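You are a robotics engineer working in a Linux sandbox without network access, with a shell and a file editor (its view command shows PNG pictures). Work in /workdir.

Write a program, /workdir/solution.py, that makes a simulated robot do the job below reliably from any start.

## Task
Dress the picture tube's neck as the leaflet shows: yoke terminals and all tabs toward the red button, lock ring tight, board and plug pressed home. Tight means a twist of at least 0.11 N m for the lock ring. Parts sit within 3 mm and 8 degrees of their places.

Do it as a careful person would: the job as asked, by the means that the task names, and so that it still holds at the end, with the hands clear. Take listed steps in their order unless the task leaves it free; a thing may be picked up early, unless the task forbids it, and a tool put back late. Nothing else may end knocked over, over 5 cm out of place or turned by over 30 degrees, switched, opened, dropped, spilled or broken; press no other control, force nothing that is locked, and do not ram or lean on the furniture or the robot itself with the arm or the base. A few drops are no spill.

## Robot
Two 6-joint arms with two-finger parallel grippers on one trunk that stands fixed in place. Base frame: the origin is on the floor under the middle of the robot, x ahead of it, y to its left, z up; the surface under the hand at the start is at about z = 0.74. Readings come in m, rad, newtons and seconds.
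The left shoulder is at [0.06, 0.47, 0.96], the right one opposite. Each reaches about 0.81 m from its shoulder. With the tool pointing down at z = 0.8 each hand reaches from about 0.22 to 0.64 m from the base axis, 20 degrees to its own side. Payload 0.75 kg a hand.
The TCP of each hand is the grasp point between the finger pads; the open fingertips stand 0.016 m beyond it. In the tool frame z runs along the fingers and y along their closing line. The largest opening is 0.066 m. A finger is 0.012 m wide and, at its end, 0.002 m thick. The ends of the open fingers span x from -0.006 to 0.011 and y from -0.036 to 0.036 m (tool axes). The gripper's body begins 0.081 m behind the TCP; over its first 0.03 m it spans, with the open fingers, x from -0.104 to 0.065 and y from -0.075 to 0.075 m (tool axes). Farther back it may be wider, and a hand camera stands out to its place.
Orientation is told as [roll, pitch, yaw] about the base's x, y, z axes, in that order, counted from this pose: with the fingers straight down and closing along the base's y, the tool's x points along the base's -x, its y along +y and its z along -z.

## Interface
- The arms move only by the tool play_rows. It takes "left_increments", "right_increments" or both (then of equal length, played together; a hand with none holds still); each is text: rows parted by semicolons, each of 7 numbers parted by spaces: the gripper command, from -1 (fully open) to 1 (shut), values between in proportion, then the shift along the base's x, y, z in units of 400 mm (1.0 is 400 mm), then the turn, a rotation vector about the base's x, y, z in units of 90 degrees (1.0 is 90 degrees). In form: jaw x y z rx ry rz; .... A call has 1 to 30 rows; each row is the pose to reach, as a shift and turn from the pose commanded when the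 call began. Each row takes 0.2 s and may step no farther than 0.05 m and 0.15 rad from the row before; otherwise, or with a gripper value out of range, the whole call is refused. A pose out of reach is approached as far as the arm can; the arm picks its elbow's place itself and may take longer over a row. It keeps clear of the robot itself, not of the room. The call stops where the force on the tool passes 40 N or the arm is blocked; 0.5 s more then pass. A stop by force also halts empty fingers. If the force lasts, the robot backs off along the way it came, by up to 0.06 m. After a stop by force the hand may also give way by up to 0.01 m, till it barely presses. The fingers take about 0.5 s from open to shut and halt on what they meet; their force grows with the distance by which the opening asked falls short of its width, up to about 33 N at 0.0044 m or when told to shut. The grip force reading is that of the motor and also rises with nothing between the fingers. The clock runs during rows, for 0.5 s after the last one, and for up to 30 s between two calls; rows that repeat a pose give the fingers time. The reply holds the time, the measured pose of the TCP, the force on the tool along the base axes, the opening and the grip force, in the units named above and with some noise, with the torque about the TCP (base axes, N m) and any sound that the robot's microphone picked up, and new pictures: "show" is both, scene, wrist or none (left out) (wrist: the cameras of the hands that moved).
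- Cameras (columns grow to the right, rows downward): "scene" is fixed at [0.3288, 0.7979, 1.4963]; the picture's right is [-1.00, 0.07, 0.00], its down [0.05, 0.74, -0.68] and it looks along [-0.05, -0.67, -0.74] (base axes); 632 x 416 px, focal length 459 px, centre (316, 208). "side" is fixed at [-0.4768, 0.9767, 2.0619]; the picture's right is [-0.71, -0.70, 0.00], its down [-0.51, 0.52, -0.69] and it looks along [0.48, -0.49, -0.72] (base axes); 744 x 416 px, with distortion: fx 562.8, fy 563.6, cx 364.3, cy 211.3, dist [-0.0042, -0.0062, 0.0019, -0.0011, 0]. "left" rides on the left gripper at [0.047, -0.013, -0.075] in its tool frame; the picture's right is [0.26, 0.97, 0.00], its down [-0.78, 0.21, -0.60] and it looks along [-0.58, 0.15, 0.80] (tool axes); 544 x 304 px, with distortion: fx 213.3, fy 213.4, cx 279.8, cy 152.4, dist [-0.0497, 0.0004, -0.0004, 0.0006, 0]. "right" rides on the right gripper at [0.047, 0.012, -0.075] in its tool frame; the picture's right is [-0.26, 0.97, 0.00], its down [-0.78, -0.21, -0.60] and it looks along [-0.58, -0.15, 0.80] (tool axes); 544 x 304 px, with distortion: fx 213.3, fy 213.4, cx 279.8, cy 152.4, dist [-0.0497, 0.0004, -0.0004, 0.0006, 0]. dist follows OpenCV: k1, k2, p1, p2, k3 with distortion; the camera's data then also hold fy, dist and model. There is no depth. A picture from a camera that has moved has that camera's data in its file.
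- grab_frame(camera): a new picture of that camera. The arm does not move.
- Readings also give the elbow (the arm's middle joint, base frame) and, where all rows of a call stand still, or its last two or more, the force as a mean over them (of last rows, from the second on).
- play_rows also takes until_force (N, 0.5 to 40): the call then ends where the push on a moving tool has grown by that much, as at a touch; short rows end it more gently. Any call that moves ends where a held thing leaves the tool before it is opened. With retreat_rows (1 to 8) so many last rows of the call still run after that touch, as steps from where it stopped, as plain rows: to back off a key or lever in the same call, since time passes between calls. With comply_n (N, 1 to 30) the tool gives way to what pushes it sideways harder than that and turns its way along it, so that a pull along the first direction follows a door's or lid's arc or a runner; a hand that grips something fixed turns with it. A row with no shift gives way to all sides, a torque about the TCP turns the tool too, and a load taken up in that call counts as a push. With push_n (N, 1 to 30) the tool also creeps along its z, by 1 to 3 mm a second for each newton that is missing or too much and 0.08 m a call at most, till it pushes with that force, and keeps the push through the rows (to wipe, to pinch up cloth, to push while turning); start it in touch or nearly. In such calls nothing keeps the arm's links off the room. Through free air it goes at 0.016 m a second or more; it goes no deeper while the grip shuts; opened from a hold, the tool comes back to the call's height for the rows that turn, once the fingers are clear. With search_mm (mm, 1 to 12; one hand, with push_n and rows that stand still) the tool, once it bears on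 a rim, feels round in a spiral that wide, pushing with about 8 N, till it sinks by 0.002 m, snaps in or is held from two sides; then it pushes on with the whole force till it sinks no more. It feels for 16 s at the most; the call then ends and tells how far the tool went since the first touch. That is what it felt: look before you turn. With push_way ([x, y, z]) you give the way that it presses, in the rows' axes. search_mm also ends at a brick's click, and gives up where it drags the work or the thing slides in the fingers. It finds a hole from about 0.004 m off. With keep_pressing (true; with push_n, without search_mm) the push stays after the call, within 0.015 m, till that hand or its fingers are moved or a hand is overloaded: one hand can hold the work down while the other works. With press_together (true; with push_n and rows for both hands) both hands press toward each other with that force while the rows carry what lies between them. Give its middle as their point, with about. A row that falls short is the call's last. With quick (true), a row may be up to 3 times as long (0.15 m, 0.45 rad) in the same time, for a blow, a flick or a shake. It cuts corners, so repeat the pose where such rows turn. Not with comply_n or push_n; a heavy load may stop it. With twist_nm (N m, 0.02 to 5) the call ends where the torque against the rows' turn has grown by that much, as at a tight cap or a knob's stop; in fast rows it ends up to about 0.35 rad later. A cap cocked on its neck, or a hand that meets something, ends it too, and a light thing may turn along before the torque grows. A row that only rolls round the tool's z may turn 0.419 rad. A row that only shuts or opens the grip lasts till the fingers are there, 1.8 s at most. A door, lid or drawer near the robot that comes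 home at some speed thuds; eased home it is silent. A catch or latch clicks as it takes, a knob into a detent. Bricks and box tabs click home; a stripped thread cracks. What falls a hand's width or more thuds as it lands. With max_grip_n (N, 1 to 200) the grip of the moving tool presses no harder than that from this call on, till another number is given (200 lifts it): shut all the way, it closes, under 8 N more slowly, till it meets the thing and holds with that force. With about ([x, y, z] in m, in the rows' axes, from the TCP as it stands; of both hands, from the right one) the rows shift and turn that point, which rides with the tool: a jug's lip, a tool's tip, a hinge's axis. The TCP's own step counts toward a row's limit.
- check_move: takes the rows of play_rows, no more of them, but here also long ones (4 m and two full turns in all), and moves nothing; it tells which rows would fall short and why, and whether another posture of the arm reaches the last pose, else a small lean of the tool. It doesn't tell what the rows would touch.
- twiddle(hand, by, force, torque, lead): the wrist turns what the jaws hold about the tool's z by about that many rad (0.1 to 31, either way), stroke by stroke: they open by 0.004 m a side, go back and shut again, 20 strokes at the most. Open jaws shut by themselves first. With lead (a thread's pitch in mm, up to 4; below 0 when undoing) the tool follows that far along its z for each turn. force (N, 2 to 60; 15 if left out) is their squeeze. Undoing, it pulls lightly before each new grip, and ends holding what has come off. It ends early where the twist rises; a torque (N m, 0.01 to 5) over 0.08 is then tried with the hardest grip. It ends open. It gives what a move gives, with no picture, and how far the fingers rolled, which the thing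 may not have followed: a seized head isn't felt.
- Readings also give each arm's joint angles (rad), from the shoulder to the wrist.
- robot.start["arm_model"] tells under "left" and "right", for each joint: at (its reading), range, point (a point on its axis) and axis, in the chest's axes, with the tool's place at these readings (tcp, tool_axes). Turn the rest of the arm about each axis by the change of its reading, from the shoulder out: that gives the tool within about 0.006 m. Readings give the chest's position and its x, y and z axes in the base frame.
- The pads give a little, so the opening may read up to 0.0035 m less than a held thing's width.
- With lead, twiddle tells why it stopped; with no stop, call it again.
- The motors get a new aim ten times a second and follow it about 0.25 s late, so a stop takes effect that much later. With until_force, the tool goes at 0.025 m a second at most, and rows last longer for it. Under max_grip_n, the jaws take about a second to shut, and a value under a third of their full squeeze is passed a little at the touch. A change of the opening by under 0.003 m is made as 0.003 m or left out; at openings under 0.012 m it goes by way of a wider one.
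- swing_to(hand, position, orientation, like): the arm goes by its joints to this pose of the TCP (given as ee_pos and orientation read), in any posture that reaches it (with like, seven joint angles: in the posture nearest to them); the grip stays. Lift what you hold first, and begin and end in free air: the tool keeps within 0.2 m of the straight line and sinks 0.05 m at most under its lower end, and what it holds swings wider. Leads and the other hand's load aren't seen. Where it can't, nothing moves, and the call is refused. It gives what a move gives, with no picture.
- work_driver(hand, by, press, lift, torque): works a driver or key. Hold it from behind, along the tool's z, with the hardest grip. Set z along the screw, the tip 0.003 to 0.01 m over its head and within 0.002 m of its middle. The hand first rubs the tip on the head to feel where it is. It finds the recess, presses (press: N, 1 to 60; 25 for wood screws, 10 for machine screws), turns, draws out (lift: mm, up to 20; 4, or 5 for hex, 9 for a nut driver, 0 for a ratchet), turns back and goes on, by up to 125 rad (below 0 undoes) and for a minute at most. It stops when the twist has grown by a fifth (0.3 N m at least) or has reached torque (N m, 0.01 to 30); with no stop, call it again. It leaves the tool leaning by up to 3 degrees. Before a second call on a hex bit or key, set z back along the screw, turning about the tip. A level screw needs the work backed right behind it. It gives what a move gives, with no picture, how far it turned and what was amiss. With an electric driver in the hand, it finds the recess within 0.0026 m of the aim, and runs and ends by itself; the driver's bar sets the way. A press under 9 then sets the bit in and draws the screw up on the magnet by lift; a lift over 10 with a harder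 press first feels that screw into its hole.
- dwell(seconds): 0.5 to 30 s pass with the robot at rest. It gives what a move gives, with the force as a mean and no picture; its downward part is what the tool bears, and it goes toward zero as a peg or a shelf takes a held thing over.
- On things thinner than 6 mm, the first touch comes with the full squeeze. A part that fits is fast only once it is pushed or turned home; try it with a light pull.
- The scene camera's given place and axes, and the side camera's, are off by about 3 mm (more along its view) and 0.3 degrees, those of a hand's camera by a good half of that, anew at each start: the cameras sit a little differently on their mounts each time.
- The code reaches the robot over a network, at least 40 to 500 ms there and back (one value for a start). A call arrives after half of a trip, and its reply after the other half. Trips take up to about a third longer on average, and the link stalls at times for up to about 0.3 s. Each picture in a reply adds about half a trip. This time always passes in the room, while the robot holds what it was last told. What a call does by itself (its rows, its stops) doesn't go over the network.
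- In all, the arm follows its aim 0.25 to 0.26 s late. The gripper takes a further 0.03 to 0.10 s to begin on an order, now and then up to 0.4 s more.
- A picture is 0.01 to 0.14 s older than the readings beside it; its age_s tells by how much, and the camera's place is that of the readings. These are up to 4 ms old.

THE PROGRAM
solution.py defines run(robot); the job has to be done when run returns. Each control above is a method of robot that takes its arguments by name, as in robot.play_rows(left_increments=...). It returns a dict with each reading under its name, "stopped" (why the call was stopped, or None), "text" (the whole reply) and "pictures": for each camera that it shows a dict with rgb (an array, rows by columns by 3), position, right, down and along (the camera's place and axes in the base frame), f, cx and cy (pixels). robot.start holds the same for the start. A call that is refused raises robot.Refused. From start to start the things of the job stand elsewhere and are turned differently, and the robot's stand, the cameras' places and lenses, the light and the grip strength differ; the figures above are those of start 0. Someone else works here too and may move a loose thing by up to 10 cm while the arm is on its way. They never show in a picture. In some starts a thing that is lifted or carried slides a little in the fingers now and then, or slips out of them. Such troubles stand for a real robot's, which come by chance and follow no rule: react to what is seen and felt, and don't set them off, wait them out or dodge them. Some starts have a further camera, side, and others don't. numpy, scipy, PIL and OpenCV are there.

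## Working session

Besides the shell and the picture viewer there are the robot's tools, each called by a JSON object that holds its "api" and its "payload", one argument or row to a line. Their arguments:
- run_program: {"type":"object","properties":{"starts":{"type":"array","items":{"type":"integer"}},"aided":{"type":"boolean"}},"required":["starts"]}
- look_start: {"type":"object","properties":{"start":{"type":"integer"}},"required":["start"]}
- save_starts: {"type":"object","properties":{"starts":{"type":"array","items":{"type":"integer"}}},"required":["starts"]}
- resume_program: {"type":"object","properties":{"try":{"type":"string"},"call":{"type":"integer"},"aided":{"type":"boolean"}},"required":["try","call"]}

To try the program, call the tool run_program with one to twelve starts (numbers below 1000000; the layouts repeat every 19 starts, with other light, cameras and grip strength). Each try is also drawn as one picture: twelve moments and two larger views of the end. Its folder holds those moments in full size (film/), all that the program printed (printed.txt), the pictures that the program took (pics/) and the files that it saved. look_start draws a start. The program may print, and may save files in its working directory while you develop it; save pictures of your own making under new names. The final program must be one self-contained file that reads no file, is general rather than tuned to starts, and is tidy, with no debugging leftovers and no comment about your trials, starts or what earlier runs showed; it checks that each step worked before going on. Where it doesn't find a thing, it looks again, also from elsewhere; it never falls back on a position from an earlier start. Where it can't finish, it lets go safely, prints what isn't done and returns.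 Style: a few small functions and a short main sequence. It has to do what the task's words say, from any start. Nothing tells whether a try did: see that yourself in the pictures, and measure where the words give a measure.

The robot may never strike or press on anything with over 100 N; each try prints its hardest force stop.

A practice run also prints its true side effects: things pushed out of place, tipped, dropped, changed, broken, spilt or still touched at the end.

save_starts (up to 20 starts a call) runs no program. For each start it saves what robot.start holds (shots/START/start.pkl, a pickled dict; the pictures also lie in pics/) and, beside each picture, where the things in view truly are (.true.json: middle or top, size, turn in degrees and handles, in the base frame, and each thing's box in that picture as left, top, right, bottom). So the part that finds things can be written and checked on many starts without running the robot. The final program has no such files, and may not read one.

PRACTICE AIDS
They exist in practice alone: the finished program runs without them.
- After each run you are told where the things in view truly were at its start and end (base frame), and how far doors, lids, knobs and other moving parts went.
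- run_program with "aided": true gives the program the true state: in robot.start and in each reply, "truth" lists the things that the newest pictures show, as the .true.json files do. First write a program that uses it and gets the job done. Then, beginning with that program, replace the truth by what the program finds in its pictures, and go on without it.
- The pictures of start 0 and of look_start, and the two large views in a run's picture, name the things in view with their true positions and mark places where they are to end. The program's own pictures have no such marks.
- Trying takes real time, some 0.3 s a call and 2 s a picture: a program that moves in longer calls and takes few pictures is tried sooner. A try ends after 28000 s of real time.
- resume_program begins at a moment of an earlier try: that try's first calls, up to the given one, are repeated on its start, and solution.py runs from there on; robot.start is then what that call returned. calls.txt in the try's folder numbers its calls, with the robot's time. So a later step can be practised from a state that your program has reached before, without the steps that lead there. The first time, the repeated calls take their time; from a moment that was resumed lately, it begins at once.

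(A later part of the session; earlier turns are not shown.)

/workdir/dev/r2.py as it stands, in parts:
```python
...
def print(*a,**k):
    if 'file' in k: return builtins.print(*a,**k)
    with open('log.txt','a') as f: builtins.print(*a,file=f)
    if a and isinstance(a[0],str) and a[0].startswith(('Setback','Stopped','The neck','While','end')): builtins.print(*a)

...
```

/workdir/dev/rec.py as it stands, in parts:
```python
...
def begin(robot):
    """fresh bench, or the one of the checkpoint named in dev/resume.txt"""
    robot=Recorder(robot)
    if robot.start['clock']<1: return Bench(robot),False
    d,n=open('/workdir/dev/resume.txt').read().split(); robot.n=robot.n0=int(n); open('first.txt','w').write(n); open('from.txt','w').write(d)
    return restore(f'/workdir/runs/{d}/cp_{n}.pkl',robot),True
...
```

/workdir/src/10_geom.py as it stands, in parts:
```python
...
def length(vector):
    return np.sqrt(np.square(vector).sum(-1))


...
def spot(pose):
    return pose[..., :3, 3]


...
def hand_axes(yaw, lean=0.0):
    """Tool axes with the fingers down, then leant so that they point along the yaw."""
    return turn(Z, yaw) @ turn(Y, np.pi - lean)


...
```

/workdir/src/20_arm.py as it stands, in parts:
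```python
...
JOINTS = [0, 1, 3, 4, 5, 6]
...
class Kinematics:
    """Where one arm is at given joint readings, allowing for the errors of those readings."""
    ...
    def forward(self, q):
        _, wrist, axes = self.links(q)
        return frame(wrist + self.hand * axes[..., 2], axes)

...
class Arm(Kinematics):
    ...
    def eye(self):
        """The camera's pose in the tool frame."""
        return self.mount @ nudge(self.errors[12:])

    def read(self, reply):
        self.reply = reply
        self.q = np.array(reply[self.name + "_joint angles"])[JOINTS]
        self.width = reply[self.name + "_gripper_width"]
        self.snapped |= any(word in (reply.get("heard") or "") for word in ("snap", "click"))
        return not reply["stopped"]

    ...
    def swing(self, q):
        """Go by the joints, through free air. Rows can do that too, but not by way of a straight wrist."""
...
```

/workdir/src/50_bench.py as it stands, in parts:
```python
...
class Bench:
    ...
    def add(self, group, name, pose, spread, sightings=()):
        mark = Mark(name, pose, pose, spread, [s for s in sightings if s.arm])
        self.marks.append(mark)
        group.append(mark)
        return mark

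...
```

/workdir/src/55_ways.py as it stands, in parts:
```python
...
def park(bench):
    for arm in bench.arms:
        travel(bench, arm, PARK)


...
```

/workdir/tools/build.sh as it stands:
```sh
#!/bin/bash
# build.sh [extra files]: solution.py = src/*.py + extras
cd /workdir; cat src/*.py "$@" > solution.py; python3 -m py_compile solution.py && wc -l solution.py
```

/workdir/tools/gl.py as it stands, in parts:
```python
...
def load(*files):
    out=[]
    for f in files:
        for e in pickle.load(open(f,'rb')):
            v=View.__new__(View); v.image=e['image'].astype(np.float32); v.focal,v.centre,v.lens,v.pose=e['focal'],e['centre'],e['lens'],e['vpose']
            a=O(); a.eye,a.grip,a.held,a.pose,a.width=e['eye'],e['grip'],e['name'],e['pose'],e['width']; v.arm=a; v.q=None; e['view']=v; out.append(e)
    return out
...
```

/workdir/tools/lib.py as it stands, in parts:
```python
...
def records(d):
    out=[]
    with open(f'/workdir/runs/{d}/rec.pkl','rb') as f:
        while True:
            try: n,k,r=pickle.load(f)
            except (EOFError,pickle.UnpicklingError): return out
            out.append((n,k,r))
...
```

```bash
cd /workdir/tools; cat sw.py | head -30; cat > sw2.py <<'E'
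from lib import *
rows=[]
for d in sorted(os.listdir('/workdir/runs')):
    if not os.path.exists(f'/workdir/runs/{d}/rec.pkl') or d<'020': continue
    try: R=records(d)
    except Exception as e: print(d,e); continue
    if not R or 'arm_model' not in R[0][2]: continue
    last=R[0][2]
    for i,(n,k,r) in enumerate(R):
        if n=='swing_to':
            h=k['hand']; q0=np.array(last[h+'_joint angles'])[JOINTS]; q1=np.array(k['like'])[JOINTS]
            q2=np.array(r[h+'_joint angles'])[JOINTS] if isinstance(r,dict) else None
            rows.append((d,i,h,q0,q1,q2,r if isinstance(r,str) else (r['clock']-last['clock'],r['stopped'])))
        if isinstance(r,dict) and 'left_force' in r: last=r
pickle.dump(rows,open('/workdir/v/swings.pkl','wb'))
print(len(rows)); seen=set()
for d,i,h,q0,q1,q2,r in rows:
    if q2 is None:
        key=(d,tuple(q1.round(1)))
        if key in seen: continue
        seen.add(key); print(d,i,h,q0,q1,r[:40])
E
python3 sw2.py
```

```text
from lib import *
rows=[]
for d in sys.argv[1:]:
    R=records(d); R0=records(d if not os.path.exists(f'../runs/{d}/from.txt') else open(f'../runs/{d}/from.txt').read())[0][2]
    K={a:Kinematics(decoded(R0),a) for a in('left','right')}; last=R[0][2]
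    for i,(n,k,r) in enumerate(R[:1000]):
        if n=='swing_to':
            a=k['hand']; q0=np.array(last[a+'_joint angles'])[JOINTS]; q1=np.array(k['like'])[JOINTS]
            T=K[a].forward(np.linspace(q0,q1,30)); up=T[:,:3,:3]@T[0,2,:3]; tilt=angle_between(up,Z)/DEG
            sl=T[0]@nudge(np.linspace(0,1,30)[:,None]*offset(T[0],T[-1])); dev=gap(T,sl)[1].max()/DEG
            zt=angle_between(T[:,:3,2],-Z)/DEG
            held=last[a+'_gripper_force']>1 and last[a+'_gripper_width']>.005
            if held: rows.append((isinstance(r,str),d,i,round(tilt.max()),round(tilt[-1]),round(dev),round(gap(T[0],T[-1])[1]/DEG),round(zt[0]),round(zt.max()),round(zt[-1]),q1-q0))
        if not isinstance(r,str) and 'left_joint angles' in r: last=r
print('refused run call maxtilt endtilt dev turn z0 zmax z1')
for r in sorted(rows,key=lambda r:-r[3])[:45]: print(*r)
9556
022_start0 78 left [ 0.18  0.05  2.48 -1.23 -0.53  0.43] [ 0.32  0.05  2.   -0.25  0.32 -0.64] it found no way there; nothing moved
025_start1 77 left [ 0.36  0.1   2.39 -1.01 -0.39  0.48] [ 0.4   0.21  1.54  0.77  1.   -1.39] it found no way there; nothing moved
032_start4 69 left [ 0.02  0.18  2.14  0.46  1.36 -2.62] [ 0.89  0.15  1.63 -0.71  1.41  1.98] it found no way there; nothing moved
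043_start4 78 left [ 0.02  0.28  2.18  0.47  1.25 -2.67] [ 0.82  0.34  1.3  -0.56  1.78  2.24] it found no way there; nothing moved
043_start4 338 left [-0.39 -0.39  1.8   0.76  0.95  1.18] [-0.38 -0.59  2.85  0.75  0.94  1.18] it found no way there; nothing moved
043_start4 1263 left [-0.37 -0.6   2.85  0.76  0.94  1.19] [-0.73 -0.46  2.77  0.67  1.07  0.91] it found no way there; nothing moved
044_start1 222 right [ 0.67  0.23  2.12  0.47 -0.22 -0.3 ] [ 1.11  0.34  0.71 -0.45  1.01  0.75] it found no way there; nothing moved
044_start1 223 right [ 0.67  0.23  2.12  0.47 -0.22 -0.3 ] [ 1.11  0.34  1.11 -0.45  1.01  0.75] it found no way there; nothing moved
044_start1 232 right [ 0.67  0.23  2.12  0.47 -0.22 -0.3 ] [ 0.32  0.48  1.66  0.79  1.12 -2.22] it found no way there; nothing moved
044_start4 839 left [ 1.28  0.45  1.45 -0.86  0.89  1.74] [ 1.1  -0.15  1.95 -1.17  0.87 -1.4 ] it found no way there; nothing moved
044_start4 929 left [ 1.29  0.46  1.45 -0.86  0.9   1.75] [ 1.1  -0.15  1.95 -1.16  0.86 -1.4 ] it found no way there; nothing moved
047_start0 902 left [ 1.13  0.6   0.72 -0.56  1.29 -1.66] [ 1.05  0.17  1.93 -1.29  0.88  1.83] it found no way there; nothing moved
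047_start0 1017 left [ 1.03  0.36  1.25 -0.79  0.93  1.59] [ 1.02  0.16  1.87 -1.07  0.86 -1.55] it found no way there; nothing moved
047_start10 229 right [-0.46  0.33  1.87  0.58  1.29  0.9 ] [-1.03 -0.23  2.61  0.47  1.23  0.59] it found no way there; nothing moved
047_start14 908 left [ 1.19  0.35  1.25 -0.83  0.94  1.57] [ 1.04  0.16  1.87 -1.14  0.87 -1.53] it found no way there; nothing moved
048_start101 1237 right [ 0.63  0.48  1.54 -0.46  1.16  2.46] [ 1.18  0.36  1.37 -1.14  1.14 -1.34] it found no way there; nothing moved
048_start105 523 right [ 1.15  0.52  1.31  0.01  1.01 -1.94] [ 0.98  0.58  0.46 -0.    1.77  1.57] it found no way there; nothing moved
049_start100 140 right [ 0.73  0.35  1.81 -0.4   1.14  2.61] [ 1.29  0.39  1.36 -1.14  1.19 -1.37] it found no way there; nothing moved
049_start105 144 right [-0.06  0.22  2.28  0.75  0.94 -0.03] [ 1.33  0.39  1.41 -1.27  1.2   1.95] it found no way there; nothing moved
049_start110 147 right [ 0.53  0.62  1.51 -0.12  0.99 -2.  ] [ 1.3   0.79  0.58 -1.46  1.32  1.69] it found no way there; nothing moved
050_start107 757 right [ 0.29 -0.25  2.47  0.11  0.79 -2.85] [ 0.78 -0.11  2.2   0.7  -0.35 -1.74] it found no way there; nothing moved
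050_start107 759 right [ 0.54 -0.17  2.34  0.43  0.21 -2.29] [ 0.73 -0.13  2.23  0.64 -0.22 -1.87] it found no way there; nothing moved
050_start107 760 right [ 0.54 -0.17  2.34  0.43  0.21 -2.29] [ 1.12  0.02  1.94  1.29 -1.48 -0.64] it found no way there; nothing moved
052_start112 85 left [ 0.31  0.07  2.43 -1.36 -0.5   0.51] [ 0.31  0.06  1.95 -0.33  0.37 -0.57] it found no way there; nothing moved
052_start112 855 left [ 1.31  0.42  1.1  -0.79  1.11  1.67] [ 1.03  0.17  1.87 -1.16  0.89 -1.46] it found no way there; nothing moved
052_start113 783 right [ 0.55 -0.01  2.18  0.06  0.66  1.9 ] [ 0.96  0.08  1.83  0.79 -0.38  2.08] it found no way there; nothing moved
052_start116 171 right [ 0.81  0.16  2.27  0.64 -0.34 -0.42] [ 1.19  0.21  0.96 -0.5   0.9   0.85] it found no way there; nothing moved
052_start116 394 right [ 0.77  0.64  1.61  0.14  1.42 -2.98] [ 1.01  0.65  0.73 -0.31  1.12  0.66] it found no way there; nothing moved
053_start133 812 left [ 1.19  0.34  1.27 -0.8   0.92  1.59] [ 1.03  0.15  1.89 -1.13  0.86 -1.48] it found no way there; nothing moved
053_start134 83 left [ 0.34 -0.09  2.57 -1.09 -0.41  0.52] [ 0.56  0.06  1.51  0.76  1.03 -1.36] it found no way there; nothing moved
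053_start134 85 left [ 0.37 -0.07  2.43 -0.83 -0.21  0.25] [ 0.44 -0.03  2.11 -0.3   0.2  -0.28] it found no way there; nothing moved
053_start134 104 left [ 0.37 -0.07  2.43 -0.83 -0.21  0.25] [ 0.64 -0.14  2.2  -0.77  0.57 -1.86] it found no way there; nothing moved
053_start134 105 left [ 0.37 -0.07  2.43 -0.83 -0.21  0.25] [ 0.52 -0.11  2.3  -0.8   0.2  -0.87] it found no way there; nothing moved
053_start134 106 left [ 0.37 -0.07  2.43 -0.83 -0.21  0.25] [-0.1  -0.4   1.78  0.01  1.73 -0.01] it found no way there; nothing moved
053_start137 709 left [ 1.13  0.26  1.43 -0.84  0.9   1.75] [ 1.1  -0.04  2.16 -1.18  0.86 -1.36] it found no way there; nothing moved
053_start137 732 left [ 1.08 -0.09  1.98 -1.27  0.83 -1.26] [ 1.09  0.47  1.37 -0.81  0.91  1.68] it found no way there; nothing moved
053_start137 778 left [ 1.13  0.27  1.44 -0.86  0.9   1.74] [ 1.1  -0.14  1.95 -1.17  0.87 -1.38] it found no way there; nothing moved
053_start140 475 right [ 0.81  0.87  0.89  0.26  1.86 -2.85] [ 1.1   0.69  0.71 -0.61  0.91  0.98] it found no way there; nothing moved
053_start140 838 left [ 1.11  0.28  1.38 -0.75  0.95  1.8 ] [ 1.14  0.07  1.98 -1.04  0.94 -1.34] it found no way there; nothing moved
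053_start140 902 left [ 1.1   0.26  1.42 -0.76  0.89  1.78] [ 1.14  0.08  1.99 -1.05  0.95 -1.34] it found no way there; nothing moved
053_start140 976 left [ 1.2   0.13  2.09 -1.3   1.02 -1.01] [ 1.17  0.2   1.27 -0.53  1.01  1.51] it found no way there; nothing moved
053_start140 1023 left [ 1.17  0.32  1.54  0.64 -0.04  1.86] [ 1.24  0.1   1.93  1.6  -1.18  2.35] it found no way there; nothing moved
053_start140 1038 left [ 1.2   0.14  1.95  1.53 -1.17  2.41] [ 1.22  0.19  1.52  0.65 -0.02  1.83] it found no way there; nothing moved
053_start140 1096 left [ 1.11  0.07  1.93 -1.05  0.97 -1.4 ] [ 1.22  0.41  1.33 -0.7   0.98  1.67] it found no way there; nothing moved
053_start140 1137 left [ 1.2   0.35  1.09 -0.07  1.15  1.11] [ 1.3   0.24  1.52  0.71 -0.07  1.79] it found no way there; nothing moved
053_start140 1140 left [ 1.29  0.27  1.52  0.66 -0.05  1.83] [ 1.39  0.16  1.95  1.48 -1.27  2.46] it found no way there; nothing moved
053_start148 194 right [ 0.66  0.24  2.1   0.52 -0.18 -0.36] [ 0.95  0.32  0.76 -0.42  0.98  0.76] it found no way there; nothing moved
053_start148 410 right [ 0.68  0.74  1.19  0.12  1.79 -2.97] [ 0.95  0.64  0.76 -0.41  0.98  0.74] it found no way there; nothing moved
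053_start148 466 right [ 0.83  0.33  1.91  1.3  -0.18 -1.01] [ 0.95  0.35  0.7  -0.43  1.03  0.73] it found no way there; nothing moved
053_start148 467 right [ 0.83  0.33  1.91  1.3  -0.18 -1.01] [ 0.87  0.32  1.5   0.74  0.21 -0.45] it found no way there; nothing moved
053_start148 486 right [ 0.83  0.33  1.91  1.3  -0.18 -1.01] [ 0.69  0.51  1.6   0.91  0.98 -1.98] it found no way there; nothing moved
```

```bash
cd /workdir/tools; cat > sw3.py <<'E'
from lib import *
rows=pickle.load(open('/workdir/v/swings.pkl','rb'))
start=pickle.load(open('/workdir/shots/0/start.pkl','rb')); K={a:Kinematics(start,a) for a in('left','right')}
seen=set(); out=[]
for d,i,h,q0,q1,q2,r in rows:
    if q0[4]*q1[4]<0 or min(abs(q0[4]),abs(q1[4]))<.15:
        key=(d,tuple(q1.round(1)),tuple(q0.round(1)))
        if key in seen: continue
        seen.add(key); out.append((q2 is None,d,i,h,q0,q1,q2,r))
print(len(out),sum(o[0] for o in out))
for ref,d,i,h,q0,q1,q2,r in sorted(out,key=lambda o:o[0])[-130:]:
    T=K[h].forward(np.linspace(q0,q1,41)); p=spot(T); sag=(min(p[0,2],p[-1,2])-p[:,2].min())*1e3
    print('REF' if ref else '   ',d,i,h[0],q0,q1-q0,'err %.2f t %.1f'%(abs(q2-q1).max(),r[0]) if not ref else '','sag %.0f'%sag,'dev %.0f'%(length(p-np.linspace(p[0],p[-1],41)).max()*1e3),'t0 %.2f'%(q0[4]/(q0[4]-q1[4])))
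E
python3 sw3.py
```

```text
58 25
    022_start0 60 l [ 0.02 -0.11  2.24 -0.64  0.59  0.21] [ 0.11  0.28  0.45 -0.64 -1.15  0.2 ] err 0.01 t 2.2 sag 0 dev 57 t0 0.51
    025_start1 59 l [ 0.1  -0.24  2.2  -0.55  0.66  0.24] [ 0.21  0.15  0.4  -0.55 -1.1   0.24] err 0.02 t 2.1 sag 0 dev 48 t0 0.60
    044_start1 201 r [-0.1  -0.4   1.81  0.    1.73 -0.  ] [ 0.78  0.62  0.35  0.42 -1.99 -0.25] err 0.02 t 3.5 sag 0 dev 75 t0 0.87
    044_start1 234 r [ 0.67  0.13  1.93  0.48 -0.22 -0.31] [-0.77 -0.53 -0.14 -0.5   1.95  0.33] err 0.01 t 3.1 sag 0 dev 73 t0 0.11
    044_start7 173 r [-0.1  -0.4   1.81  0.    1.73 -0.01] [ 0.9   0.41  0.59  0.08 -2.03 -0.  ] err 0.02 t 3.4 sag 0 dev 92 t0 0.85
    044_start7 186 r [ 0.94  0.21  2.16  0.08 -0.27 -0.02] [ 0.22  0.12 -1.04 -0.35  1.11  0.54] err 0.02 t 2.1 sag 0 dev 36 t0 0.24
    047_start0 86 l [ 0.95 -0.39  1.8  -0.77  0.87  1.34] [-0.11 -0.01 -0.01  2.06 -1.4  -1.94] err 0.01 t 3.3 sag 1 dev 121 t0 0.62
    047_start0 96 l [ 0.93 -0.37  1.8   1.33 -0.55 -0.56] [ 0.02  0.24 -0.04 -1.05  0.73  0.95] err 0.02 t 2.2 sag 0 dev 43 t0 0.75
    047_start0 106 l [ 0.9  -0.15  1.77  0.25  0.18  0.39] [-0.05 -0.25  0.02  1.04 -0.71 -0.98] err 0.02 t 2.1 sag 0 dev 42 t0 0.25
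    047_start0 115 l [ 0.77 -0.32  2.65  1.33 -0.56 -0.54] [-0.52  0.25 -0.42 -1.04  1.2  -0.92] err 0.02 t 2.3 sag 0 dev 62 t0 0.46
    050_start107 784 r [ 1.26 -0.02  1.98  1.28 -1.47 -0.65] [-0.69 -0.2  -0.11 -0.64  1.6   0.33] err 0.04 t 2.6 sag 0 dev 54 t0 0.92
    050_start107 785 r [ 0.58 -0.2   1.88  0.67  0.13 -0.36] [-0.69 -0.2  -0.1  -0.68  1.6   0.37] err 0.02 t 2.6 sag 6 dev 57 t0 -0.08
    052_start112 70 l [ 0.56 -0.18  2.46 -0.86  0.47 -1.93] [-0.29 -0.15  0.19 -0.51 -1.    2.41] err 0.01 t 3.7 sag 0 dev 26 t0 0.47
    052_start112 87 l [ 0.31  0.07  2.28 -1.01 -0.22  0.14] [-0.   -0.01 -0.24  0.48  0.42 -0.5 ] err 0.02 t 1.4 sag 0 dev 11 t0 0.53
    052_start113 785 r [0.73 0.03 2.03 0.36 0.21 2.  ] [ 0.16  0.03 -0.15  0.31 -0.41  0.05] err 0.02 t 1.4 sag 0 dev 8 t0 0.51
    052_start113 806 r [ 1.35  0.17  1.52  1.47 -1.43  2.26] [-0.73 -0.3   0.14 -0.74  1.58 -1.14] err 0.03 t 2.6 sag 0 dev 66 t0 0.91
    052_start116 159 r [-0.1  -0.4   1.79  0.    1.73 -0.  ] [ 0.93  0.35  0.71  0.6  -2.11 -0.35] err 0.01 t 4.0 sag 0 dev 89 t0 0.82
    052_start116 173 r [ 0.84  0.16  2.14  0.5  -0.21 -0.27] [ 0.13  0.02 -0.45 -0.36  0.41  0.41] err 0.03 t 1.3 sag 0 dev 11 t0 0.51
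    053_start134 71 l [ 0.63 -0.13  2.23 -0.77  0.56 -1.87] [-0.17  0.24  0.17 -0.31 -1.    2.33] err 0.02 t 2.6 sag 0 dev 22 t0 0.56
    053_start134 107 l [ 0.37 -0.07  2.43 -0.83 -0.21  0.25] [-0.11 -0.08 -0.16  0.19  0.41 -0.06] err 0.03 t 9.3 sag 0 dev 7 t0 0.51
    053_start140 181 r [-0.1  -0.4   1.81  0.    1.73 -0.  ] [ 0.75  0.26  0.68  0.07 -2.32  0.02] err 0.01 t 3.8 sag 7 dev 96 t0 0.75
    053_start140 201 r [ 0.78  0.25  2.26  0.05 -0.54  0.02] [ 0.25  0.24 -1.42 -0.44  1.29  0.56] err 0.02 t 2.3 sag 0 dev 57 t0 0.42
    053_start140 1022 l [ 1.1   0.51  1.15 -0.19  1.09  1.26] [ 0.07 -0.22  0.39  0.9  -1.14  0.55] err 0.06 t 2.3 sag 0 dev 50 t0 0.96
    053_start140 1024 l [ 1.17  0.32  1.54  0.64 -0.04  1.86] [ 0.01 -0.06  0.05  0.14 -0.17  0.08] err 0.03 t 1.0 sag 0 dev 1 t0 -0.25
    053_start140 1040 l [ 1.22  0.19  1.62  0.8  -0.21  1.93] [ 0.01 -0.01 -0.09 -0.15  0.2  -0.1 ] err 0.04 t 1.0 sag 0 dev 2 t0 1.08
    053_start140 1041 l [ 1.22  0.19  1.54  0.63 -0.02  1.86] [ 0.02  0.06 -0.43 -0.85  1.15 -0.62] err 0.03 t 2.2 sag 3 dev 47 t0 0.01
    053_start140 1139 l [1.27 0.29 1.42 0.55 0.22 1.61] [ 0.03 -0.05  0.09  0.16 -0.29  0.17] err 0.05 t 1.1 sag 0 dev 3 t0 0.77
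    053_start140 1141 l [ 1.29  0.27  1.52  0.66 -0.05  1.83] [ 0.01 -0.03  0.05  0.11 -0.16  0.08] err 0.02 t 1.0 sag 0 dev 1 t0 -0.33
    053_start140 1161 l [ 1.24 -0.23  2.13  1.48 -1.29  2.46] [-0.67 -0.1  -0.19 -0.75  1.51 -1.24] err 0.02 t 2.4 sag 0 dev 53 t0 0.86
    053_start148 179 r [-0.1  -0.39  1.8  -0.    1.74  0.  ] [ 0.77  0.57  0.54  0.41 -1.95 -0.25] err 0.01 t 3.7 sag 0 dev 76 t0 0.89
    053_start148 195 r [ 0.66  0.24  2.1   0.52 -0.18 -0.36] [ 0.1   0.02 -0.46 -0.32  0.39  0.38] err 0.03 t 1.9 sag 0 dev 10 t0 0.46
    053_start148 449 r [ 1.09  0.33  0.76 -0.4   0.99  0.72] [-0.4  -0.02  1.18  1.53 -1.2  -1.56] err 0.03 t 2.7 sag 0 dev 100 t0 0.82
    053_start148 487 r [ 0.83  0.33  1.91  1.3  -0.18 -1.01] [-0.05  0.06 -0.12 -0.14  0.4  -0.34] err 0.02 t 19.3 sag 0 dev 4 t0 0.45
REF 022_start0 78 l [ 0.18  0.05  2.48 -1.23 -0.53  0.43] [ 0.14 -0.   -0.48  0.98  0.85 -1.07]  sag 0 dev 42 t0 0.62
REF 025_start1 77 l [ 0.36  0.1   2.39 -1.01 -0.39  0.48] [ 0.04  0.12 -0.85  1.79  1.39 -1.86]  sag 0 dev 109 t0 0.28
REF 044_start1 222 r [ 0.67  0.23  2.12  0.47 -0.22 -0.3 ] [ 0.44  0.11 -1.41 -0.92  1.23  1.05]  sag 0 dev 84 t0 0.18
REF 044_start1 223 r [ 0.67  0.23  2.12  0.47 -0.22 -0.3 ] [ 0.44  0.11 -1.01 -0.92  1.23  1.05]  sag 0 dev 59 t0 0.18
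REF 044_start1 232 r [ 0.67  0.23  2.12  0.47 -0.22 -0.3 ] [-0.35  0.25 -0.47  0.32  1.34 -1.92]  sag 20 dev 36 t0 0.16
REF 050_start107 757 r [ 0.29 -0.25  2.47  0.11  0.79 -2.85] [ 0.5   0.13 -0.28  0.59 -1.14  1.11]  sag 0 dev 42 t0 0.69
REF 050_start107 759 r [ 0.54 -0.17  2.34  0.43  0.21 -2.29] [ 0.19  0.05 -0.11  0.21 -0.43  0.42]  sag 0 dev 6 t0 0.48
REF 050_start107 760 r [ 0.54 -0.17  2.34  0.43  0.21 -2.29] [ 0.58  0.19 -0.4   0.87 -1.69  1.65]  sag 0 dev 87 t0 0.12
REF 052_start112 85 l [ 0.31  0.07  2.43 -1.36 -0.5   0.51] [-0.   -0.01 -0.48  1.02  0.87 -1.08]  sag 0 dev 46 t0 0.58
REF 052_start113 783 r [ 0.55 -0.01  2.18  0.06  0.66  1.9 ] [ 0.41  0.09 -0.35  0.73 -1.03  0.18]  sag 0 dev 47 t0 0.63
REF 052_start116 171 r [ 0.81  0.16  2.27  0.64 -0.34 -0.42] [ 0.39  0.05 -1.31 -1.14  1.24  1.27]  sag 0 dev 89 t0 0.27
REF 053_start134 83 l [ 0.34 -0.09  2.57 -1.09 -0.41  0.52] [ 0.21  0.15 -1.06  1.85  1.44 -1.87]  sag 0 dev 126 t0 0.28
REF 053_start134 85 l [ 0.37 -0.07  2.43 -0.83 -0.21  0.25] [ 0.06  0.04 -0.31  0.53  0.41 -0.53]  sag 0 dev 12 t0 0.52
REF 053_start134 86 l [ 0.37 -0.07  2.43 -0.83 -0.21  0.25] [ 0.18  0.13 -0.92  1.6   1.25 -1.61]  sag 0 dev 94 t0 0.17
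REF 053_start134 104 l [ 0.37 -0.07  2.43 -0.83 -0.21  0.25] [ 0.27 -0.07 -0.23  0.06  0.78 -2.11]  sag 0 dev 10 t0 0.27
REF 053_start134 105 l [ 0.37 -0.07  2.43 -0.83 -0.21  0.25] [ 0.14 -0.04 -0.13  0.04  0.41 -1.12]  sag 0 dev 3 t0 0.52
REF 053_start134 106 l [ 0.37 -0.07  2.43 -0.83 -0.21  0.25] [-0.48 -0.33 -0.65  0.84  1.94 -0.26]  sag 0 dev 113 t0 0.11
REF 053_start140 1023 l [ 1.17  0.32  1.54  0.64 -0.04  1.86] [ 0.07 -0.22  0.38  0.96 -1.14  0.49]  sag 0 dev 52 t0 -0.04
REF 053_start140 1038 l [ 1.2   0.14  1.95  1.53 -1.17  2.41] [ 0.02  0.05 -0.43 -0.87  1.15 -0.59]  sag 0 dev 50 t0 1.01
REF 053_start140 1137 l [ 1.2   0.35  1.09 -0.07  1.15  1.11] [ 0.1  -0.11  0.42  0.78 -1.21  0.68]  sag 0 dev 47 t0 0.95
REF 053_start140 1140 l [ 1.29  0.27  1.52  0.66 -0.05  1.83] [ 0.1  -0.11  0.43  0.82 -1.22  0.63]  sag 0 dev 46 t0 -0.04
REF 053_start148 194 r [ 0.66  0.24  2.1   0.52 -0.18 -0.36] [ 0.28  0.08 -1.34 -0.94  1.16  1.11]  sag 0 dev 77 t0 0.16
REF 053_start148 466 r [ 0.83  0.33  1.91  1.3  -0.18 -1.01] [ 0.11  0.02 -1.21 -1.73  1.21  1.74]  sag 0 dev 108 t0 0.15
REF 053_start148 467 r [ 0.83  0.33  1.91  1.3  -0.18 -1.01] [ 0.04 -0.01 -0.4  -0.56  0.39  0.57]  sag 0 dev 15 t0 0.47
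REF 053_start148 486 r [ 0.83  0.33  1.91  1.3  -0.18 -1.01] [-0.14  0.18 -0.3  -0.39  1.16 -0.97]  sag 0 dev 33 t0 0.16
```

```bash
cd /workdir; cat > dev/x7.py <<'E'

def run(robot):
    bench,resumed=begin(robot); park(bench); rng=np.random.default_rng(int(robot.start['left_ee_pos'][0]*1e4))
    def raw(arm,aim):
        pose=arm.forward(aim); angles=Rotation.from_matrix(pose[:3,:3]@hand_axes(0).T).as_euler("xyz")
        try: reply=arm.robot.swing_to(hand=arm.name,position=spot(pose).tolist(),orientation=angles.tolist(),like=np.insert(aim,2,0).tolist())
        except arm.robot.Refused: return None
        arm.aim=aim; arm.read(reply); return abs(arm.q-aim).max()
    arm=bench.arms[0]
    for trial in range(70):
        s=np.sign(arm.q[4]); q=np.array([rng.uniform(-.1,.3),rng.uniform(-.5,-.3),rng.uniform(1.9,2.5),rng.uniform(-1.4,1.4),s*rng.uniform(.18,.5),rng.uniform(-2,2)])
        try: arm.swing(q)
        except Trouble as t: print('pre',t); continue
        kind=trial%3
        for again in range(3):
            a0=arm.aim.copy(); a=a0.copy(); a[4]=-s*rng.uniform(.18,.5)
            if kind==1: a[[3,5]]+=rng.uniform(-.6,.6,2)
            if kind==2: a[:3]+=rng.uniform(-.15,.15,3)
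            r=raw(arm,a); print('TRIAL',kind,again,a0,a-a0,r)
            if r is not None: break
    print('end')
E
tools/build.sh dev/rec.py dev/x7.py
```

```text
2236 solution.py
```

{"api": "run_program", "payload": {
  "starts": [0,1],
  "aided": true
}}

```text
start 0: the program ran to its end; ended at 307 s after 143 calls; force stops 0; side effects: none; picture: runs/054_start0/film.png
truly, at the start (base frame, m): rubber cushion middle [0.335, 0.31, 0.759], turned -90.0 degrees; deflection yoke middle [0.467, 0.372, 0.791], turned -158.0 degrees; magnet ring middle [0.415, -0.16, 0.758], turned -90.0 degrees; magnet ring middle [0.34, 0.39, 0.758], turned 90.0 degrees; spacer ring middle [0.42, 0.465, 0.757], turned -90.0 degrees; magnet ring middle [0.33, -0.085, 0.758], turned -90.0 degrees; magnet ring middle [0.33, 0.465, 0.758], turned -90.0 degrees; spacer ring middle [0.335, -0.01, 0.757], turned -90.0 degrees; magnet ring middle [0.34, -0.16, 0.758], turned 90.0 degrees; magnet ring middle [0.415, -0.085, 0.758], turned -90.0 degrees; lock ring middle [0.436, 0.011, 0.754], turned -136.0 degrees; neck board middle [0.505, -0.03, 0.76], turned -90.0 degrees; spark gap plug middle [0.378, -0.146, 0.754], turned 138.0 degrees; picture tube middle [0.425, 0.15, 0.841], turned -90.0 degrees; tube job board middle [0.49, 0.15, 0.752], turned -90.0 degrees; tube leaflet middle [0.651, 0.15, 0.881], turned -90.0 degrees
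truly, at the end (base frame, m): rubber cushion middle [0.335, 0.31, 0.759], turned -90.0 degrees; deflection yoke middle [0.467, 0.372, 0.791], turned -158.0 degrees; magnet ring middle [0.415, -0.16, 0.758], turned -90.0 degrees; magnet ring middle [0.34, 0.39, 0.758], turned 90.0 degrees; spacer ring middle [0.42, 0.465, 0.757], turned -90.0 degrees; magnet ring middle [0.33, -0.085, 0.758], turned -90.0 degrees; magnet ring middle [0.33, 0.465, 0.758], turned -90.0 degrees; spacer ring middle [0.335, -0.01, 0.757], turned -90.0 degrees; magnet ring middle [0.34, -0.16, 0.758], turned 90.0 degrees; magnet ring middle [0.415, -0.085, 0.758], turned -90.0 degrees; lock ring middle [0.436, 0.011, 0.754], turned -136.0 degrees; neck board middle [0.505, -0.03, 0.76], turned -90.0 degrees; spark gap plug middle [0.378, -0.146, 0.754], turned 138.0 degrees; pocket torch middle [0.335, -0.535, 0.787], turned -86.0 degrees; valve carton middle [0.265, -0.535, 0.778], turned -86.0 degrees; picture tube middle [0.425, 0.15, 0.841], turned -90.0 degrees
.91  1.37  0.39 -1.97] [ 0.    0.    0.   -0.36 -0.83 -0.44] 0.018332133487593216
TRIAL 2 0 [ 0.26 -0.43  1.92  0.66 -0.29  1.64] [0.07 0.02 0.06 0.   0.75 0.  ] 0.0065495006290295366
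TRIAL 0 0 [-0.04 -0.51  2.09  0.82  0.48 -1.52] [ 0.    0.    0.    0.   -0.79  0.  ] 0.019759979155086094
TRIAL 1 0 [ 0.13 -0.37  1.92 -0.29 -0.45  1.37] [ 0.    0.    0.    0.1   0.76 -0.25] 0.017972621172591907
TRIAL 2 0 [ 0.19 -0.4   2.42  0.54  0.48  1.71] [-0.09  0.09  0.09  0.   -0.75  0.  ] 0.031776652268337924
TRIAL 0 0 [ 0.19 -0.41  2.41  0.78 -0.41 -1.88] [0.   0.   0.   0.   0.65 0.  ] 0.016583274611945864
TRIAL 1 0 [ 0.06 -0.3   2.09 -1.4   0.42 -0.35] [ 0.    0.    0.    0.32 -0.69  0.42] 0.02864207952427264
TRIAL 2 0 [ 0.1  -0.34  2.07 -0.64 -0.25 -0.4 ] [0.1  0.06 0.13 0.   0.45 0.  ] 0.017264116777782057
TRIAL 0 0 [ 0.17 -0.37  1.93  0.88  0.44  0.38] [ 0.    0.    0.    0.   -0.77  0.  ] 0.019654583670630554
TRIAL 1 0 [-0.1  -0.46  2.44  0.12 -0.31 -1.61] [ 0.    0.    0.   -0.34  0.68 -0.31] 0.026278391025343018
TRIAL 2 0 [ 0.04 -0.41  2.33 -0.91  0.28 -0.86] [ 0.03  0.14  0.05  0.   -0.65  0.  ] 0.009182453417103664
TRIAL 0 0 [-0.   -0.44  2.29 -0.61 -0.28 -1.85] [0.   0.   0.   0.   0.77 0.  ] 0.016626754168775904
TRIAL 1 0 [ 0.28 -0.43  2.14  0.64  0.25  0.98] [ 0.    0.    0.   -0.51 -0.68  0.1 ] 0.018194163065246016
TRIAL 2 0 [-0.09 -0.45  2.44  0.51 -0.27 -1.46] [-0.02 -0.08 -0.01  0.    0.71  0.  ] 0.016418141599012337
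TRIAL 0 0 [ 0.25 -0.44  2.28 -0.02  0.32  0.71] [ 0.    0.    0.    0.   -0.79  0.  ] 0.01679702738635358
TRIAL 1 0 [ 0.07 -0.51  2.11 -0.71 -0.5   0.18] [0.   0.   0.   0.56 0.85 0.08] 0.0151741972092716
TRIAL 2 0 [-0.08 -0.5   2.19  1.2   0.47  0.41] [ 0.11 -0.08 -0.08  0.   -0.68  0.  ] 0.02437566575415584
TRIAL 0 0 [ 0.04 -0.48  2.03  0.84 -0.38 -1.52] [0.   0.   0.   0.   0.76 0.  ] 0.016835004904572237
TRIAL 1 0 [ 0.11 -0.36  2.4   0.75  0.38  0.31] [ 0.    0.    0.   -0.37 -0.85 -0.45] 0.013577069427743324
TRIAL 2 0 [ 0.12 -0.43  2.38  0.71 -0.24  1.63] [ 0.1   0.06 -0.02  0.    0.58  0.  ] 0.017425232768747634
TRIAL 0 0 [-0.02 -0.42  2.32  0.67  0.19 -1.93] [ 0.    0.    0.    0.   -0.38  0.  ] 0.01532407524945123
TRIAL 1 0 [ 0.07 -0.4   2.18 -0.04 -0.33  1.47] [ 0.    0.    0.   -0.14  0.79  0.08] 0.019219672262755783
TRIAL 2 0 [-0.09 -0.47  2.29 -0.58  0.4  -0.79] [ 0.04  0.04 -0.07  0.   -0.77  0.  ] 0.019481553727765277
TRIAL 0 0 [ 0.21 -0.51  2.33 -0.27 -0.39 -0.88] [0.   0.   0.   0.   0.66 0.  ] 0.013789162291917623
end

start 1: the program ran to its end; ended at 290 s after 144 calls; force stops 0; side effects: none; picture: runs/054_start1/film.png
truly, at the start (base frame, m): rubber cushion middle [0.335, 0.26, 0.759], turned -90.0 degrees; deflection yoke middle [0.478, 0.297, 0.791], turned -19.0 degrees; magnet ring middle [0.415, -0.21, 0.758], turned -90.0 degrees; magnet ring middle [0.34, 0.34, 0.758], turned 90.0 degrees; spacer ring middle [0.42, 0.415, 0.757], turned -90.0 degrees; magnet ring middle [0.33, -0.135, 0.758], turned -90.0 degrees; magnet ring middle [0.33, 0.415, 0.758], turned -90.0 degrees; spacer ring middle [0.335, -0.06, 0.757], turned -90.0 degrees; magnet ring middle [0.34, -0.21, 0.758], turned 90.0 degrees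; magnet ring middle [0.415, -0.135, 0.758], turned -90.0 degrees; lock ring middle [0.42, -0.06, 0.754], turned -90.0 degrees; neck board middle [0.492, -0.087, 0.76], turned -45.0 degrees; spark gap plug middle [0.456, -0.162, 0.754], turned 141.0 degrees; picture tube middle [0.425, 0.1, 0.841], turned -90.0 degrees; tube job board middle [0.49, 0.1, 0.752], turned -90.0 degrees; tube leaflet middle [0.651, 0.1, 0.881], turned -90.0 degrees
truly, at the end (base frame, m): rubber cushion middle [0.335, 0.26, 0.759], turned -90.0 degrees; deflection yoke middle [0.478, 0.297, 0.791], turned -19.0 degrees; magnet ring middle [0.415, -0.21, 0.758], turned -90.0 degrees; magnet ring middle [0.34, 0.34, 0.758], turned 90.0 degrees; spacer ring middle [0.42, 0.415, 0.757], turned -90.0 degrees; magnet ring middle [0.33, -0.135, 0.758], turned -90.0 degrees; magnet ring middle [0.33, 0.415, 0.758], turned -90.0 degrees; spacer ring middle [0.335, -0.06, 0.757], turned -90.0 degrees; magnet ring middle [0.34, -0.21, 0.758], turned 90.0 degrees; magnet ring middle [0.415, -0.135, 0.758], turned -90.0 degrees; lock ring middle [0.42, -0.06, 0.754], turned -90.0 degrees; neck board middle [0.492, -0.087, 0.76], turned -45.0 degrees; spark gap plug middle [0.456, -0.162, 0.754], turned 141.0 degrees; pocket torch middle [0.335, -0.585, 0.787], turned -86.0 degrees; valve carton middle [0.265, -0.585, 0.778], turned -86.0 degrees; picture tube middle [0.425, 0.1, 0.841], turned -90.0 degrees
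IAL 1 0 [ 0.2  -0.36  2.13  0.16  0.33 -1.68] [ 0.    0.    0.   -0.52 -0.69 -0.38] 0.020700280925975978
TRIAL 2 0 [ 0.12 -0.31  2.34 -0.93 -0.35  0.57] [0.02 0.13 0.03 0.   0.57 0.  ] 0.0038260589893465147
TRIAL 0 0 [ 0.18 -0.47  2.27  0.46  0.41  0.89] [ 0.    0.    0.    0.   -0.88  0.  ] 0.01572490045895103
TRIAL 1 0 [ 0.21 -0.46  1.92 -0.05 -0.36 -1.6 ] [ 0.    0.    0.    0.56  0.74 -0.04] 0.017113657017736594
TRIAL 2 0 [ 0.25 -0.45  1.98 -0.27  0.47 -0.6 ] [ 0.12  0.09  0.01  0.   -0.83  0.  ] 0.011536597478482402
TRIAL 0 0 [ 0.17 -0.4   1.91 -1.22 -0.22 -1.19] [0.  0.  0.  0.  0.5 0. ] 0.0225258972164033
TRIAL 1 0 [ 0.28 -0.36  2.28  0.6   0.31 -0.73] [ 0.    0.    0.    0.18 -0.57 -0.05] 0.019067506579838578
TRIAL 2 0 [ 0.23 -0.31  2.2  -0.32 -0.47 -0.62] [0.04 0.07 0.13 0.   0.77 0.  ] 0.02010799493875126
TRIAL 0 0 [ 0.13 -0.33  1.89 -0.32  0.23 -1.18] [ 0.    0.    0.    0.   -0.68  0.  ] 0.018455450675563867
TRIAL 1 0 [ 0.19 -0.51  2.2   0.66 -0.46 -1.67] [ 0.    0.    0.   -0.19  0.91 -0.05] 0.012785458645355519
TRIAL 2 0 [ 0.04 -0.37  1.98 -0.14  0.18 -0.77] [-0.02  0.09 -0.02  0.   -0.54  0.  ] 0.018612808209108822
TRIAL 0 0 [ 0.23 -0.38  2.4   0.42 -0.45  0.87] [0.   0.   0.   0.   0.69 0.  ] 0.01561835117998478
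TRIAL 1 0 [-0.04 -0.41  2.36 -0.23  0.2  -1.26] [ 0.    0.    0.    0.24 -0.48 -0.3 ] 0.015881107687223395
TRIAL 2 0 [ 0.02 -0.47  2.36 -1.03 -0.38  1.59] [0.04 0.1  0.01 0.   0.84 0.  ] 0.008705207324160469
TRIAL 0 0 [ 0.04 -0.43  2.44  0.51  0.29 -0.41] [ 0.    0.    0.    0.   -0.61  0.  ] 0.03134554883005619
TRIAL 1 0 [-0.01 -0.46  2.16  0.   -0.45  1.32] [ 0.    0.    0.    0.45  0.68 -0.12] 0.034672334690357465
TRIAL 2 0 [ 0.11 -0.37  2.48  1.13  0.22 -1.42] [ 0.09 -0.02  0.01  0.   -0.52  0.  ] 0.012691839813228745
TRIAL 0 0 [ 0.24 -0.31  2.46 -0.02 -0.41 -1.01] [0.  0.  0.  0.  0.7 0. ] 0.01375620449728343
TRIAL 1 0 [ 0.13 -0.36  2.12  0.48  0.37 -2.  ] [ 0.    0.    0.   -0.16 -0.64  0.05] 0.02997127151877199
TRIAL 2 0 [-0.03 -0.37  2.29  0.04 -0.31  1.6 ] [ 0.13 -0.07  0.01  0.    0.8   0.  ] 0.023486213839962966
TRIAL 0 0 [ 0.11 -0.39  2.06  0.96  0.3   1.15] [ 0.    0.    0.    0.   -0.78  0.  ] 0.0264292480706243
TRIAL 1 0 [ 0.16 -0.35  2.07  0.19 -0.21  0.1 ] [0.   0.   0.   0.04 0.66 0.36] 0.016621710056588745
TRIAL 2 0 [ 0.22 -0.51  2.41  0.77  0.38  0.29] [ 0.03  0.11 -0.12  0.   -0.64  0.  ] 0.020525175355325054
TRIAL 0 0 [-0.07 -0.32  2.38  0.9  -0.39 -0.43] [0.   0.   0.   0.   0.63 0.  ] 0.00718007548608357
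end
```

```bash
cd /workdir; cat runs/054_start*/log.txt | grep -v REFUSED | awk '/TRIAL/{n[$2]++; if($NF=="None") r[$2]++} END{for(k in n) print k,n[k],r[k]}'; cat runs/054_start*/log.txt | grep -v REFUSED | grep -A1 -e None -e pre -e STOP| cut -c1-200 | head -90
```

```text
cat: 'runs/054_start*/log.txt': No such file or directory
cat: 'runs/054_start*/log.txt': No such file or directory
```

```bash
cd /workdir; ls runs/054_start0; cat runs/054_start*/printed.txt | grep -v REFUSED | awk '/TRIAL/{n[$2]++; if($NF=="None") r[$2]++} END{for(k in n) print k,n[k],r[k]}'; cat runs/054_start*/printed.txt | grep -A1 -e None -e pre -e STOP -e REFUSED| cut -c1-200 | head -40
```

```text
calls.txt
film
film.png
pics
printed.txt
rec.pkl
solution.py
0 48 
1 46 
2 46 
```

```bash
cd /workdir; cat > dev/x7.py <<'E'

def run(robot):
    bench,resumed=begin(robot); park(bench); rng=np.random.default_rng(1)
    def raw(arm,aim):
        pose=arm.forward(aim); angles=Rotation.from_matrix(pose[:3,:3]@hand_axes(0).T).as_euler("xyz")
        try: reply=arm.robot.swing_to(hand=arm.name,position=spot(pose).tolist(),orientation=angles.tolist(),like=np.insert(aim,2,0).tolist())
        except arm.robot.Refused: return None
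        arm.aim=aim; arm.read(reply); return round(abs(arm.q-aim).max(),2)
    cases=[(0,[0.37,-0.07,2.43,-0.83,-0.21,0.25],[0.06,0.04,-0.31,0.53,0.41,-0.53]),
           (0,[0.37,-0.07,2.43,-0.83,-0.21,0.25],[0.14,-0.04,-0.13,0.04,0.41,-1.12]),
           (0,[0.37,-0.07,2.43,-0.83,-0.21,0.25],[-0.48,-0.33,-0.65,0.84,1.94,-0.26]),
           (1,[0.54,-0.17,2.34,0.43,0.21,-2.29],[0.19,0.05,-0.11,0.21,-0.43,0.42]),
           (1,[0.83,0.33,1.91,1.3,-0.18,-1.01],[0.04,-0.01,-0.4,-0.56,0.39,0.57]),
           (1,[0.55,-0.01,2.18,0.06,0.66,1.9],[0.41,0.09,-0.35,0.73,-1.03,0.18])]
    for a,q0,d in cases:
        arm=bench.arms[a]; park(bench)
        for lift in (0.4,0.15,0):
          for kind in ('as was','wrist only','pure'):
            q=np.array(q0)-lift*np.eye(6)[1]; D=np.array(d)*{'as was':1,'wrist only':np.array([0,0,0,1,1,1]),'pure':np.eye(6)[4]}[kind]
            if lift==0 and kind!='as was' or arm.forward(np.linspace(q,q+D,20))[:,2,3].min()<.84: continue
            r0=raw(arm,q)
            print('T',a,lift,kind,spot(arm.forward(q)),r0,raw(arm,q+D) if r0 is not None else '-')
        raw(arm,arm.aim-.3*np.eye(6)[1])
    print('end')
E
tools/build.sh dev/rec.py dev/x7.py
```

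```text
2239 solution.py
```

{"api": "run_program", "payload": {
  "starts": [4],
  "aided": true
}}

```text
start 4: the program ran to its end; ended at 181 s after 100 calls; force stops 0; side effects: none; picture: runs/055_start4/film.png
truly, at the start (base frame, m): rubber cushion middle [0.285, 0.36, 0.759], turned -90.0 degrees; deflection yoke middle [0.426, 0.416, 0.791], turned 31.0 degrees; magnet ring middle [0.365, -0.11, 0.758], turned -90.0 degrees; magnet ring middle [0.29, 0.44, 0.758], turned 90.0 degrees; spacer ring middle [0.37, 0.515, 0.757], turned -90.0 degrees; magnet ring middle [0.28, -0.035, 0.758], turned -90.0 degrees; magnet ring middle [0.28, 0.515, 0.758], turned -90.0 degrees; spacer ring middle [0.285, 0.04, 0.757], turned -90.0 degrees; magnet ring middle [0.29, -0.11, 0.758], turned 90.0 degrees; magnet ring middle [0.365, -0.035, 0.758], turned -90.0 degrees; lock ring middle [0.37, 0.04, 0.754], turned -90.0 degrees; neck board middle [0.437, 0.005, 0.76], turned 132.0 degrees; spark gap plug middle [0.38, -0.143, 0.754], turned -82.0 degrees; picture tube middle [0.375, 0.2, 0.841], turned -90.0 degrees; tube job board middle [0.44, 0.2, 0.752], turned -90.0 degrees; tube leaflet middle [0.601, 0.2, 0.881], turned -90.0 degrees
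truly, at the end (base frame, m): rubber cushion middle [0.285, 0.36, 0.759], turned -90.0 degrees; deflection yoke middle [0.426, 0.416, 0.791], turned 31.0 degrees; magnet ring middle [0.365, -0.11, 0.758], turned -90.0 degrees; magnet ring middle [0.29, 0.44, 0.758], turned 90.0 degrees; spacer ring middle [0.37, 0.515, 0.757], turned -90.0 degrees; magnet ring middle [0.28, -0.035, 0.758], turned -90.0 degrees; magnet ring middle [0.28, 0.515, 0.758], turned -90.0 degrees; spacer ring middle [0.285, 0.04, 0.757], turned -90.0 degrees; magnet ring middle [0.29, -0.11, 0.758], turned 90.0 degrees; magnet ring middle [0.365, -0.035, 0.758], turned -90.0 degrees; lock ring middle [0.37, 0.04, 0.754], turned -90.0 degrees; neck board middle [0.437, 0.005, 0.76], turned 132.0 degrees; spark gap plug middle [0.38, -0.143, 0.754], turned -82.0 degrees; picture tube middle [0.375, 0.2, 0.841], turned -90.0 degrees
T 0 0.4 as was [0.41 0.3  1.09] 0.01 0.02
T 0 0.4 wrist only [0.41 0.3  1.09] 0.06 0.01
T 0 0.4 pure [0.41 0.3  1.09] 0.02 0.03
T 0 0.15 as was [0.43 0.29 0.99] 0.01 0.05
T 0 0.15 wrist only [0.43 0.29 0.99] 0.02 0.02
T 0 0.15 pure [0.43 0.29 0.99] 0.03 0.02
T 0 0 as was [0.43 0.29 0.93] 0.01 0.02
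T 0 0.4 as was [0.41 0.3  1.09] 0.02 0.02
T 0 0.4 wrist only [0.41 0.3  1.09] 0.04 0.02
T 0 0.4 pure [0.41 0.3  1.09] 0.02 0.04
T 0 0.15 as was [0.43 0.29 0.99] 0.04 0.06
T 0 0.15 wrist only [0.43 0.29 0.99] 0.03 0.02
T 0 0.15 pure [0.43 0.29 0.99] 0.01 0.02
T 0 0 as was [0.43 0.29 0.93] 0.03 0.02
T 0 0.4 as was [0.41 0.3  1.09] 0.01 0.02
T 0 0.4 wrist only [0.41 0.3  1.09] 0.05 0.01
T 0 0.4 pure [0.41 0.3  1.09] 0.01 0.01
T 0 0.15 as was [0.43 0.29 0.99] 0.01 0.02
T 0 0.15 wrist only [0.43 0.29 0.99] 0.03 0.01
T 0 0.15 pure [0.43 0.29 0.99] 0.03 0.01
T 0 0 as was [0.43 0.29 0.93] 0.01 0.02
T 1 0.4 as was [ 0.37 -0.27  1.11] 0.02 0.02
T 1 0.4 wrist only [ 0.37 -0.27  1.11] 0.01 0.03
T 1 0.4 pure [ 0.37 -0.27  1.11] 0.03 0.01
T 1 0.15 as was [ 0.39 -0.25  1.01] 0.02 0.04
T 1 0.15 wrist only [ 0.39 -0.25  1.01] 0.02 0.02
T 1 0.15 pure [ 0.39 -0.25  1.01] 0.02 0.02
T 1 0 as was [ 0.39 -0.25  0.95] 0.01 0.02
T 1 0.4 as was [ 0.44 -0.11  1.14] 0.01 0.03
T 1 0.4 wrist only [ 0.44 -0.11  1.14] 0.02 0.04
T 1 0.4 pure [ 0.44 -0.11  1.14] 0.01 0.02
T 1 0.15 as was [ 0.46 -0.09  1.01] 0.03 0.02
T 1 0.15 wrist only [ 0.46 -0.09  1.01] 0.01 0.01
T 1 0.15 pure [ 0.46 -0.09  1.01] 0.03 0.03
T 1 0 as was [ 0.46 -0.09  0.92] 0.02 0.02
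T 1 0.4 as was [ 0.36 -0.28  1.05] 0.01 0.02
T 1 0.4 wrist only [ 0.36 -0.28  1.05] 0.02 0.01
T 1 0.4 pure [ 0.36 -0.28  1.05] 0.01 0.01
T 1 0.15 as was [ 0.37 -0.27  0.96] 0.01 0.02
T 1 0.15 wrist only [ 0.37 -0.27  0.96] 0.02 0.02
T 1 0.15 pure [ 0.37 -0.27  0.96] 0.02 0.02
T 1 0 as was [ 0.37 -0.27  0.9 ] 0.01 0.02
end
```

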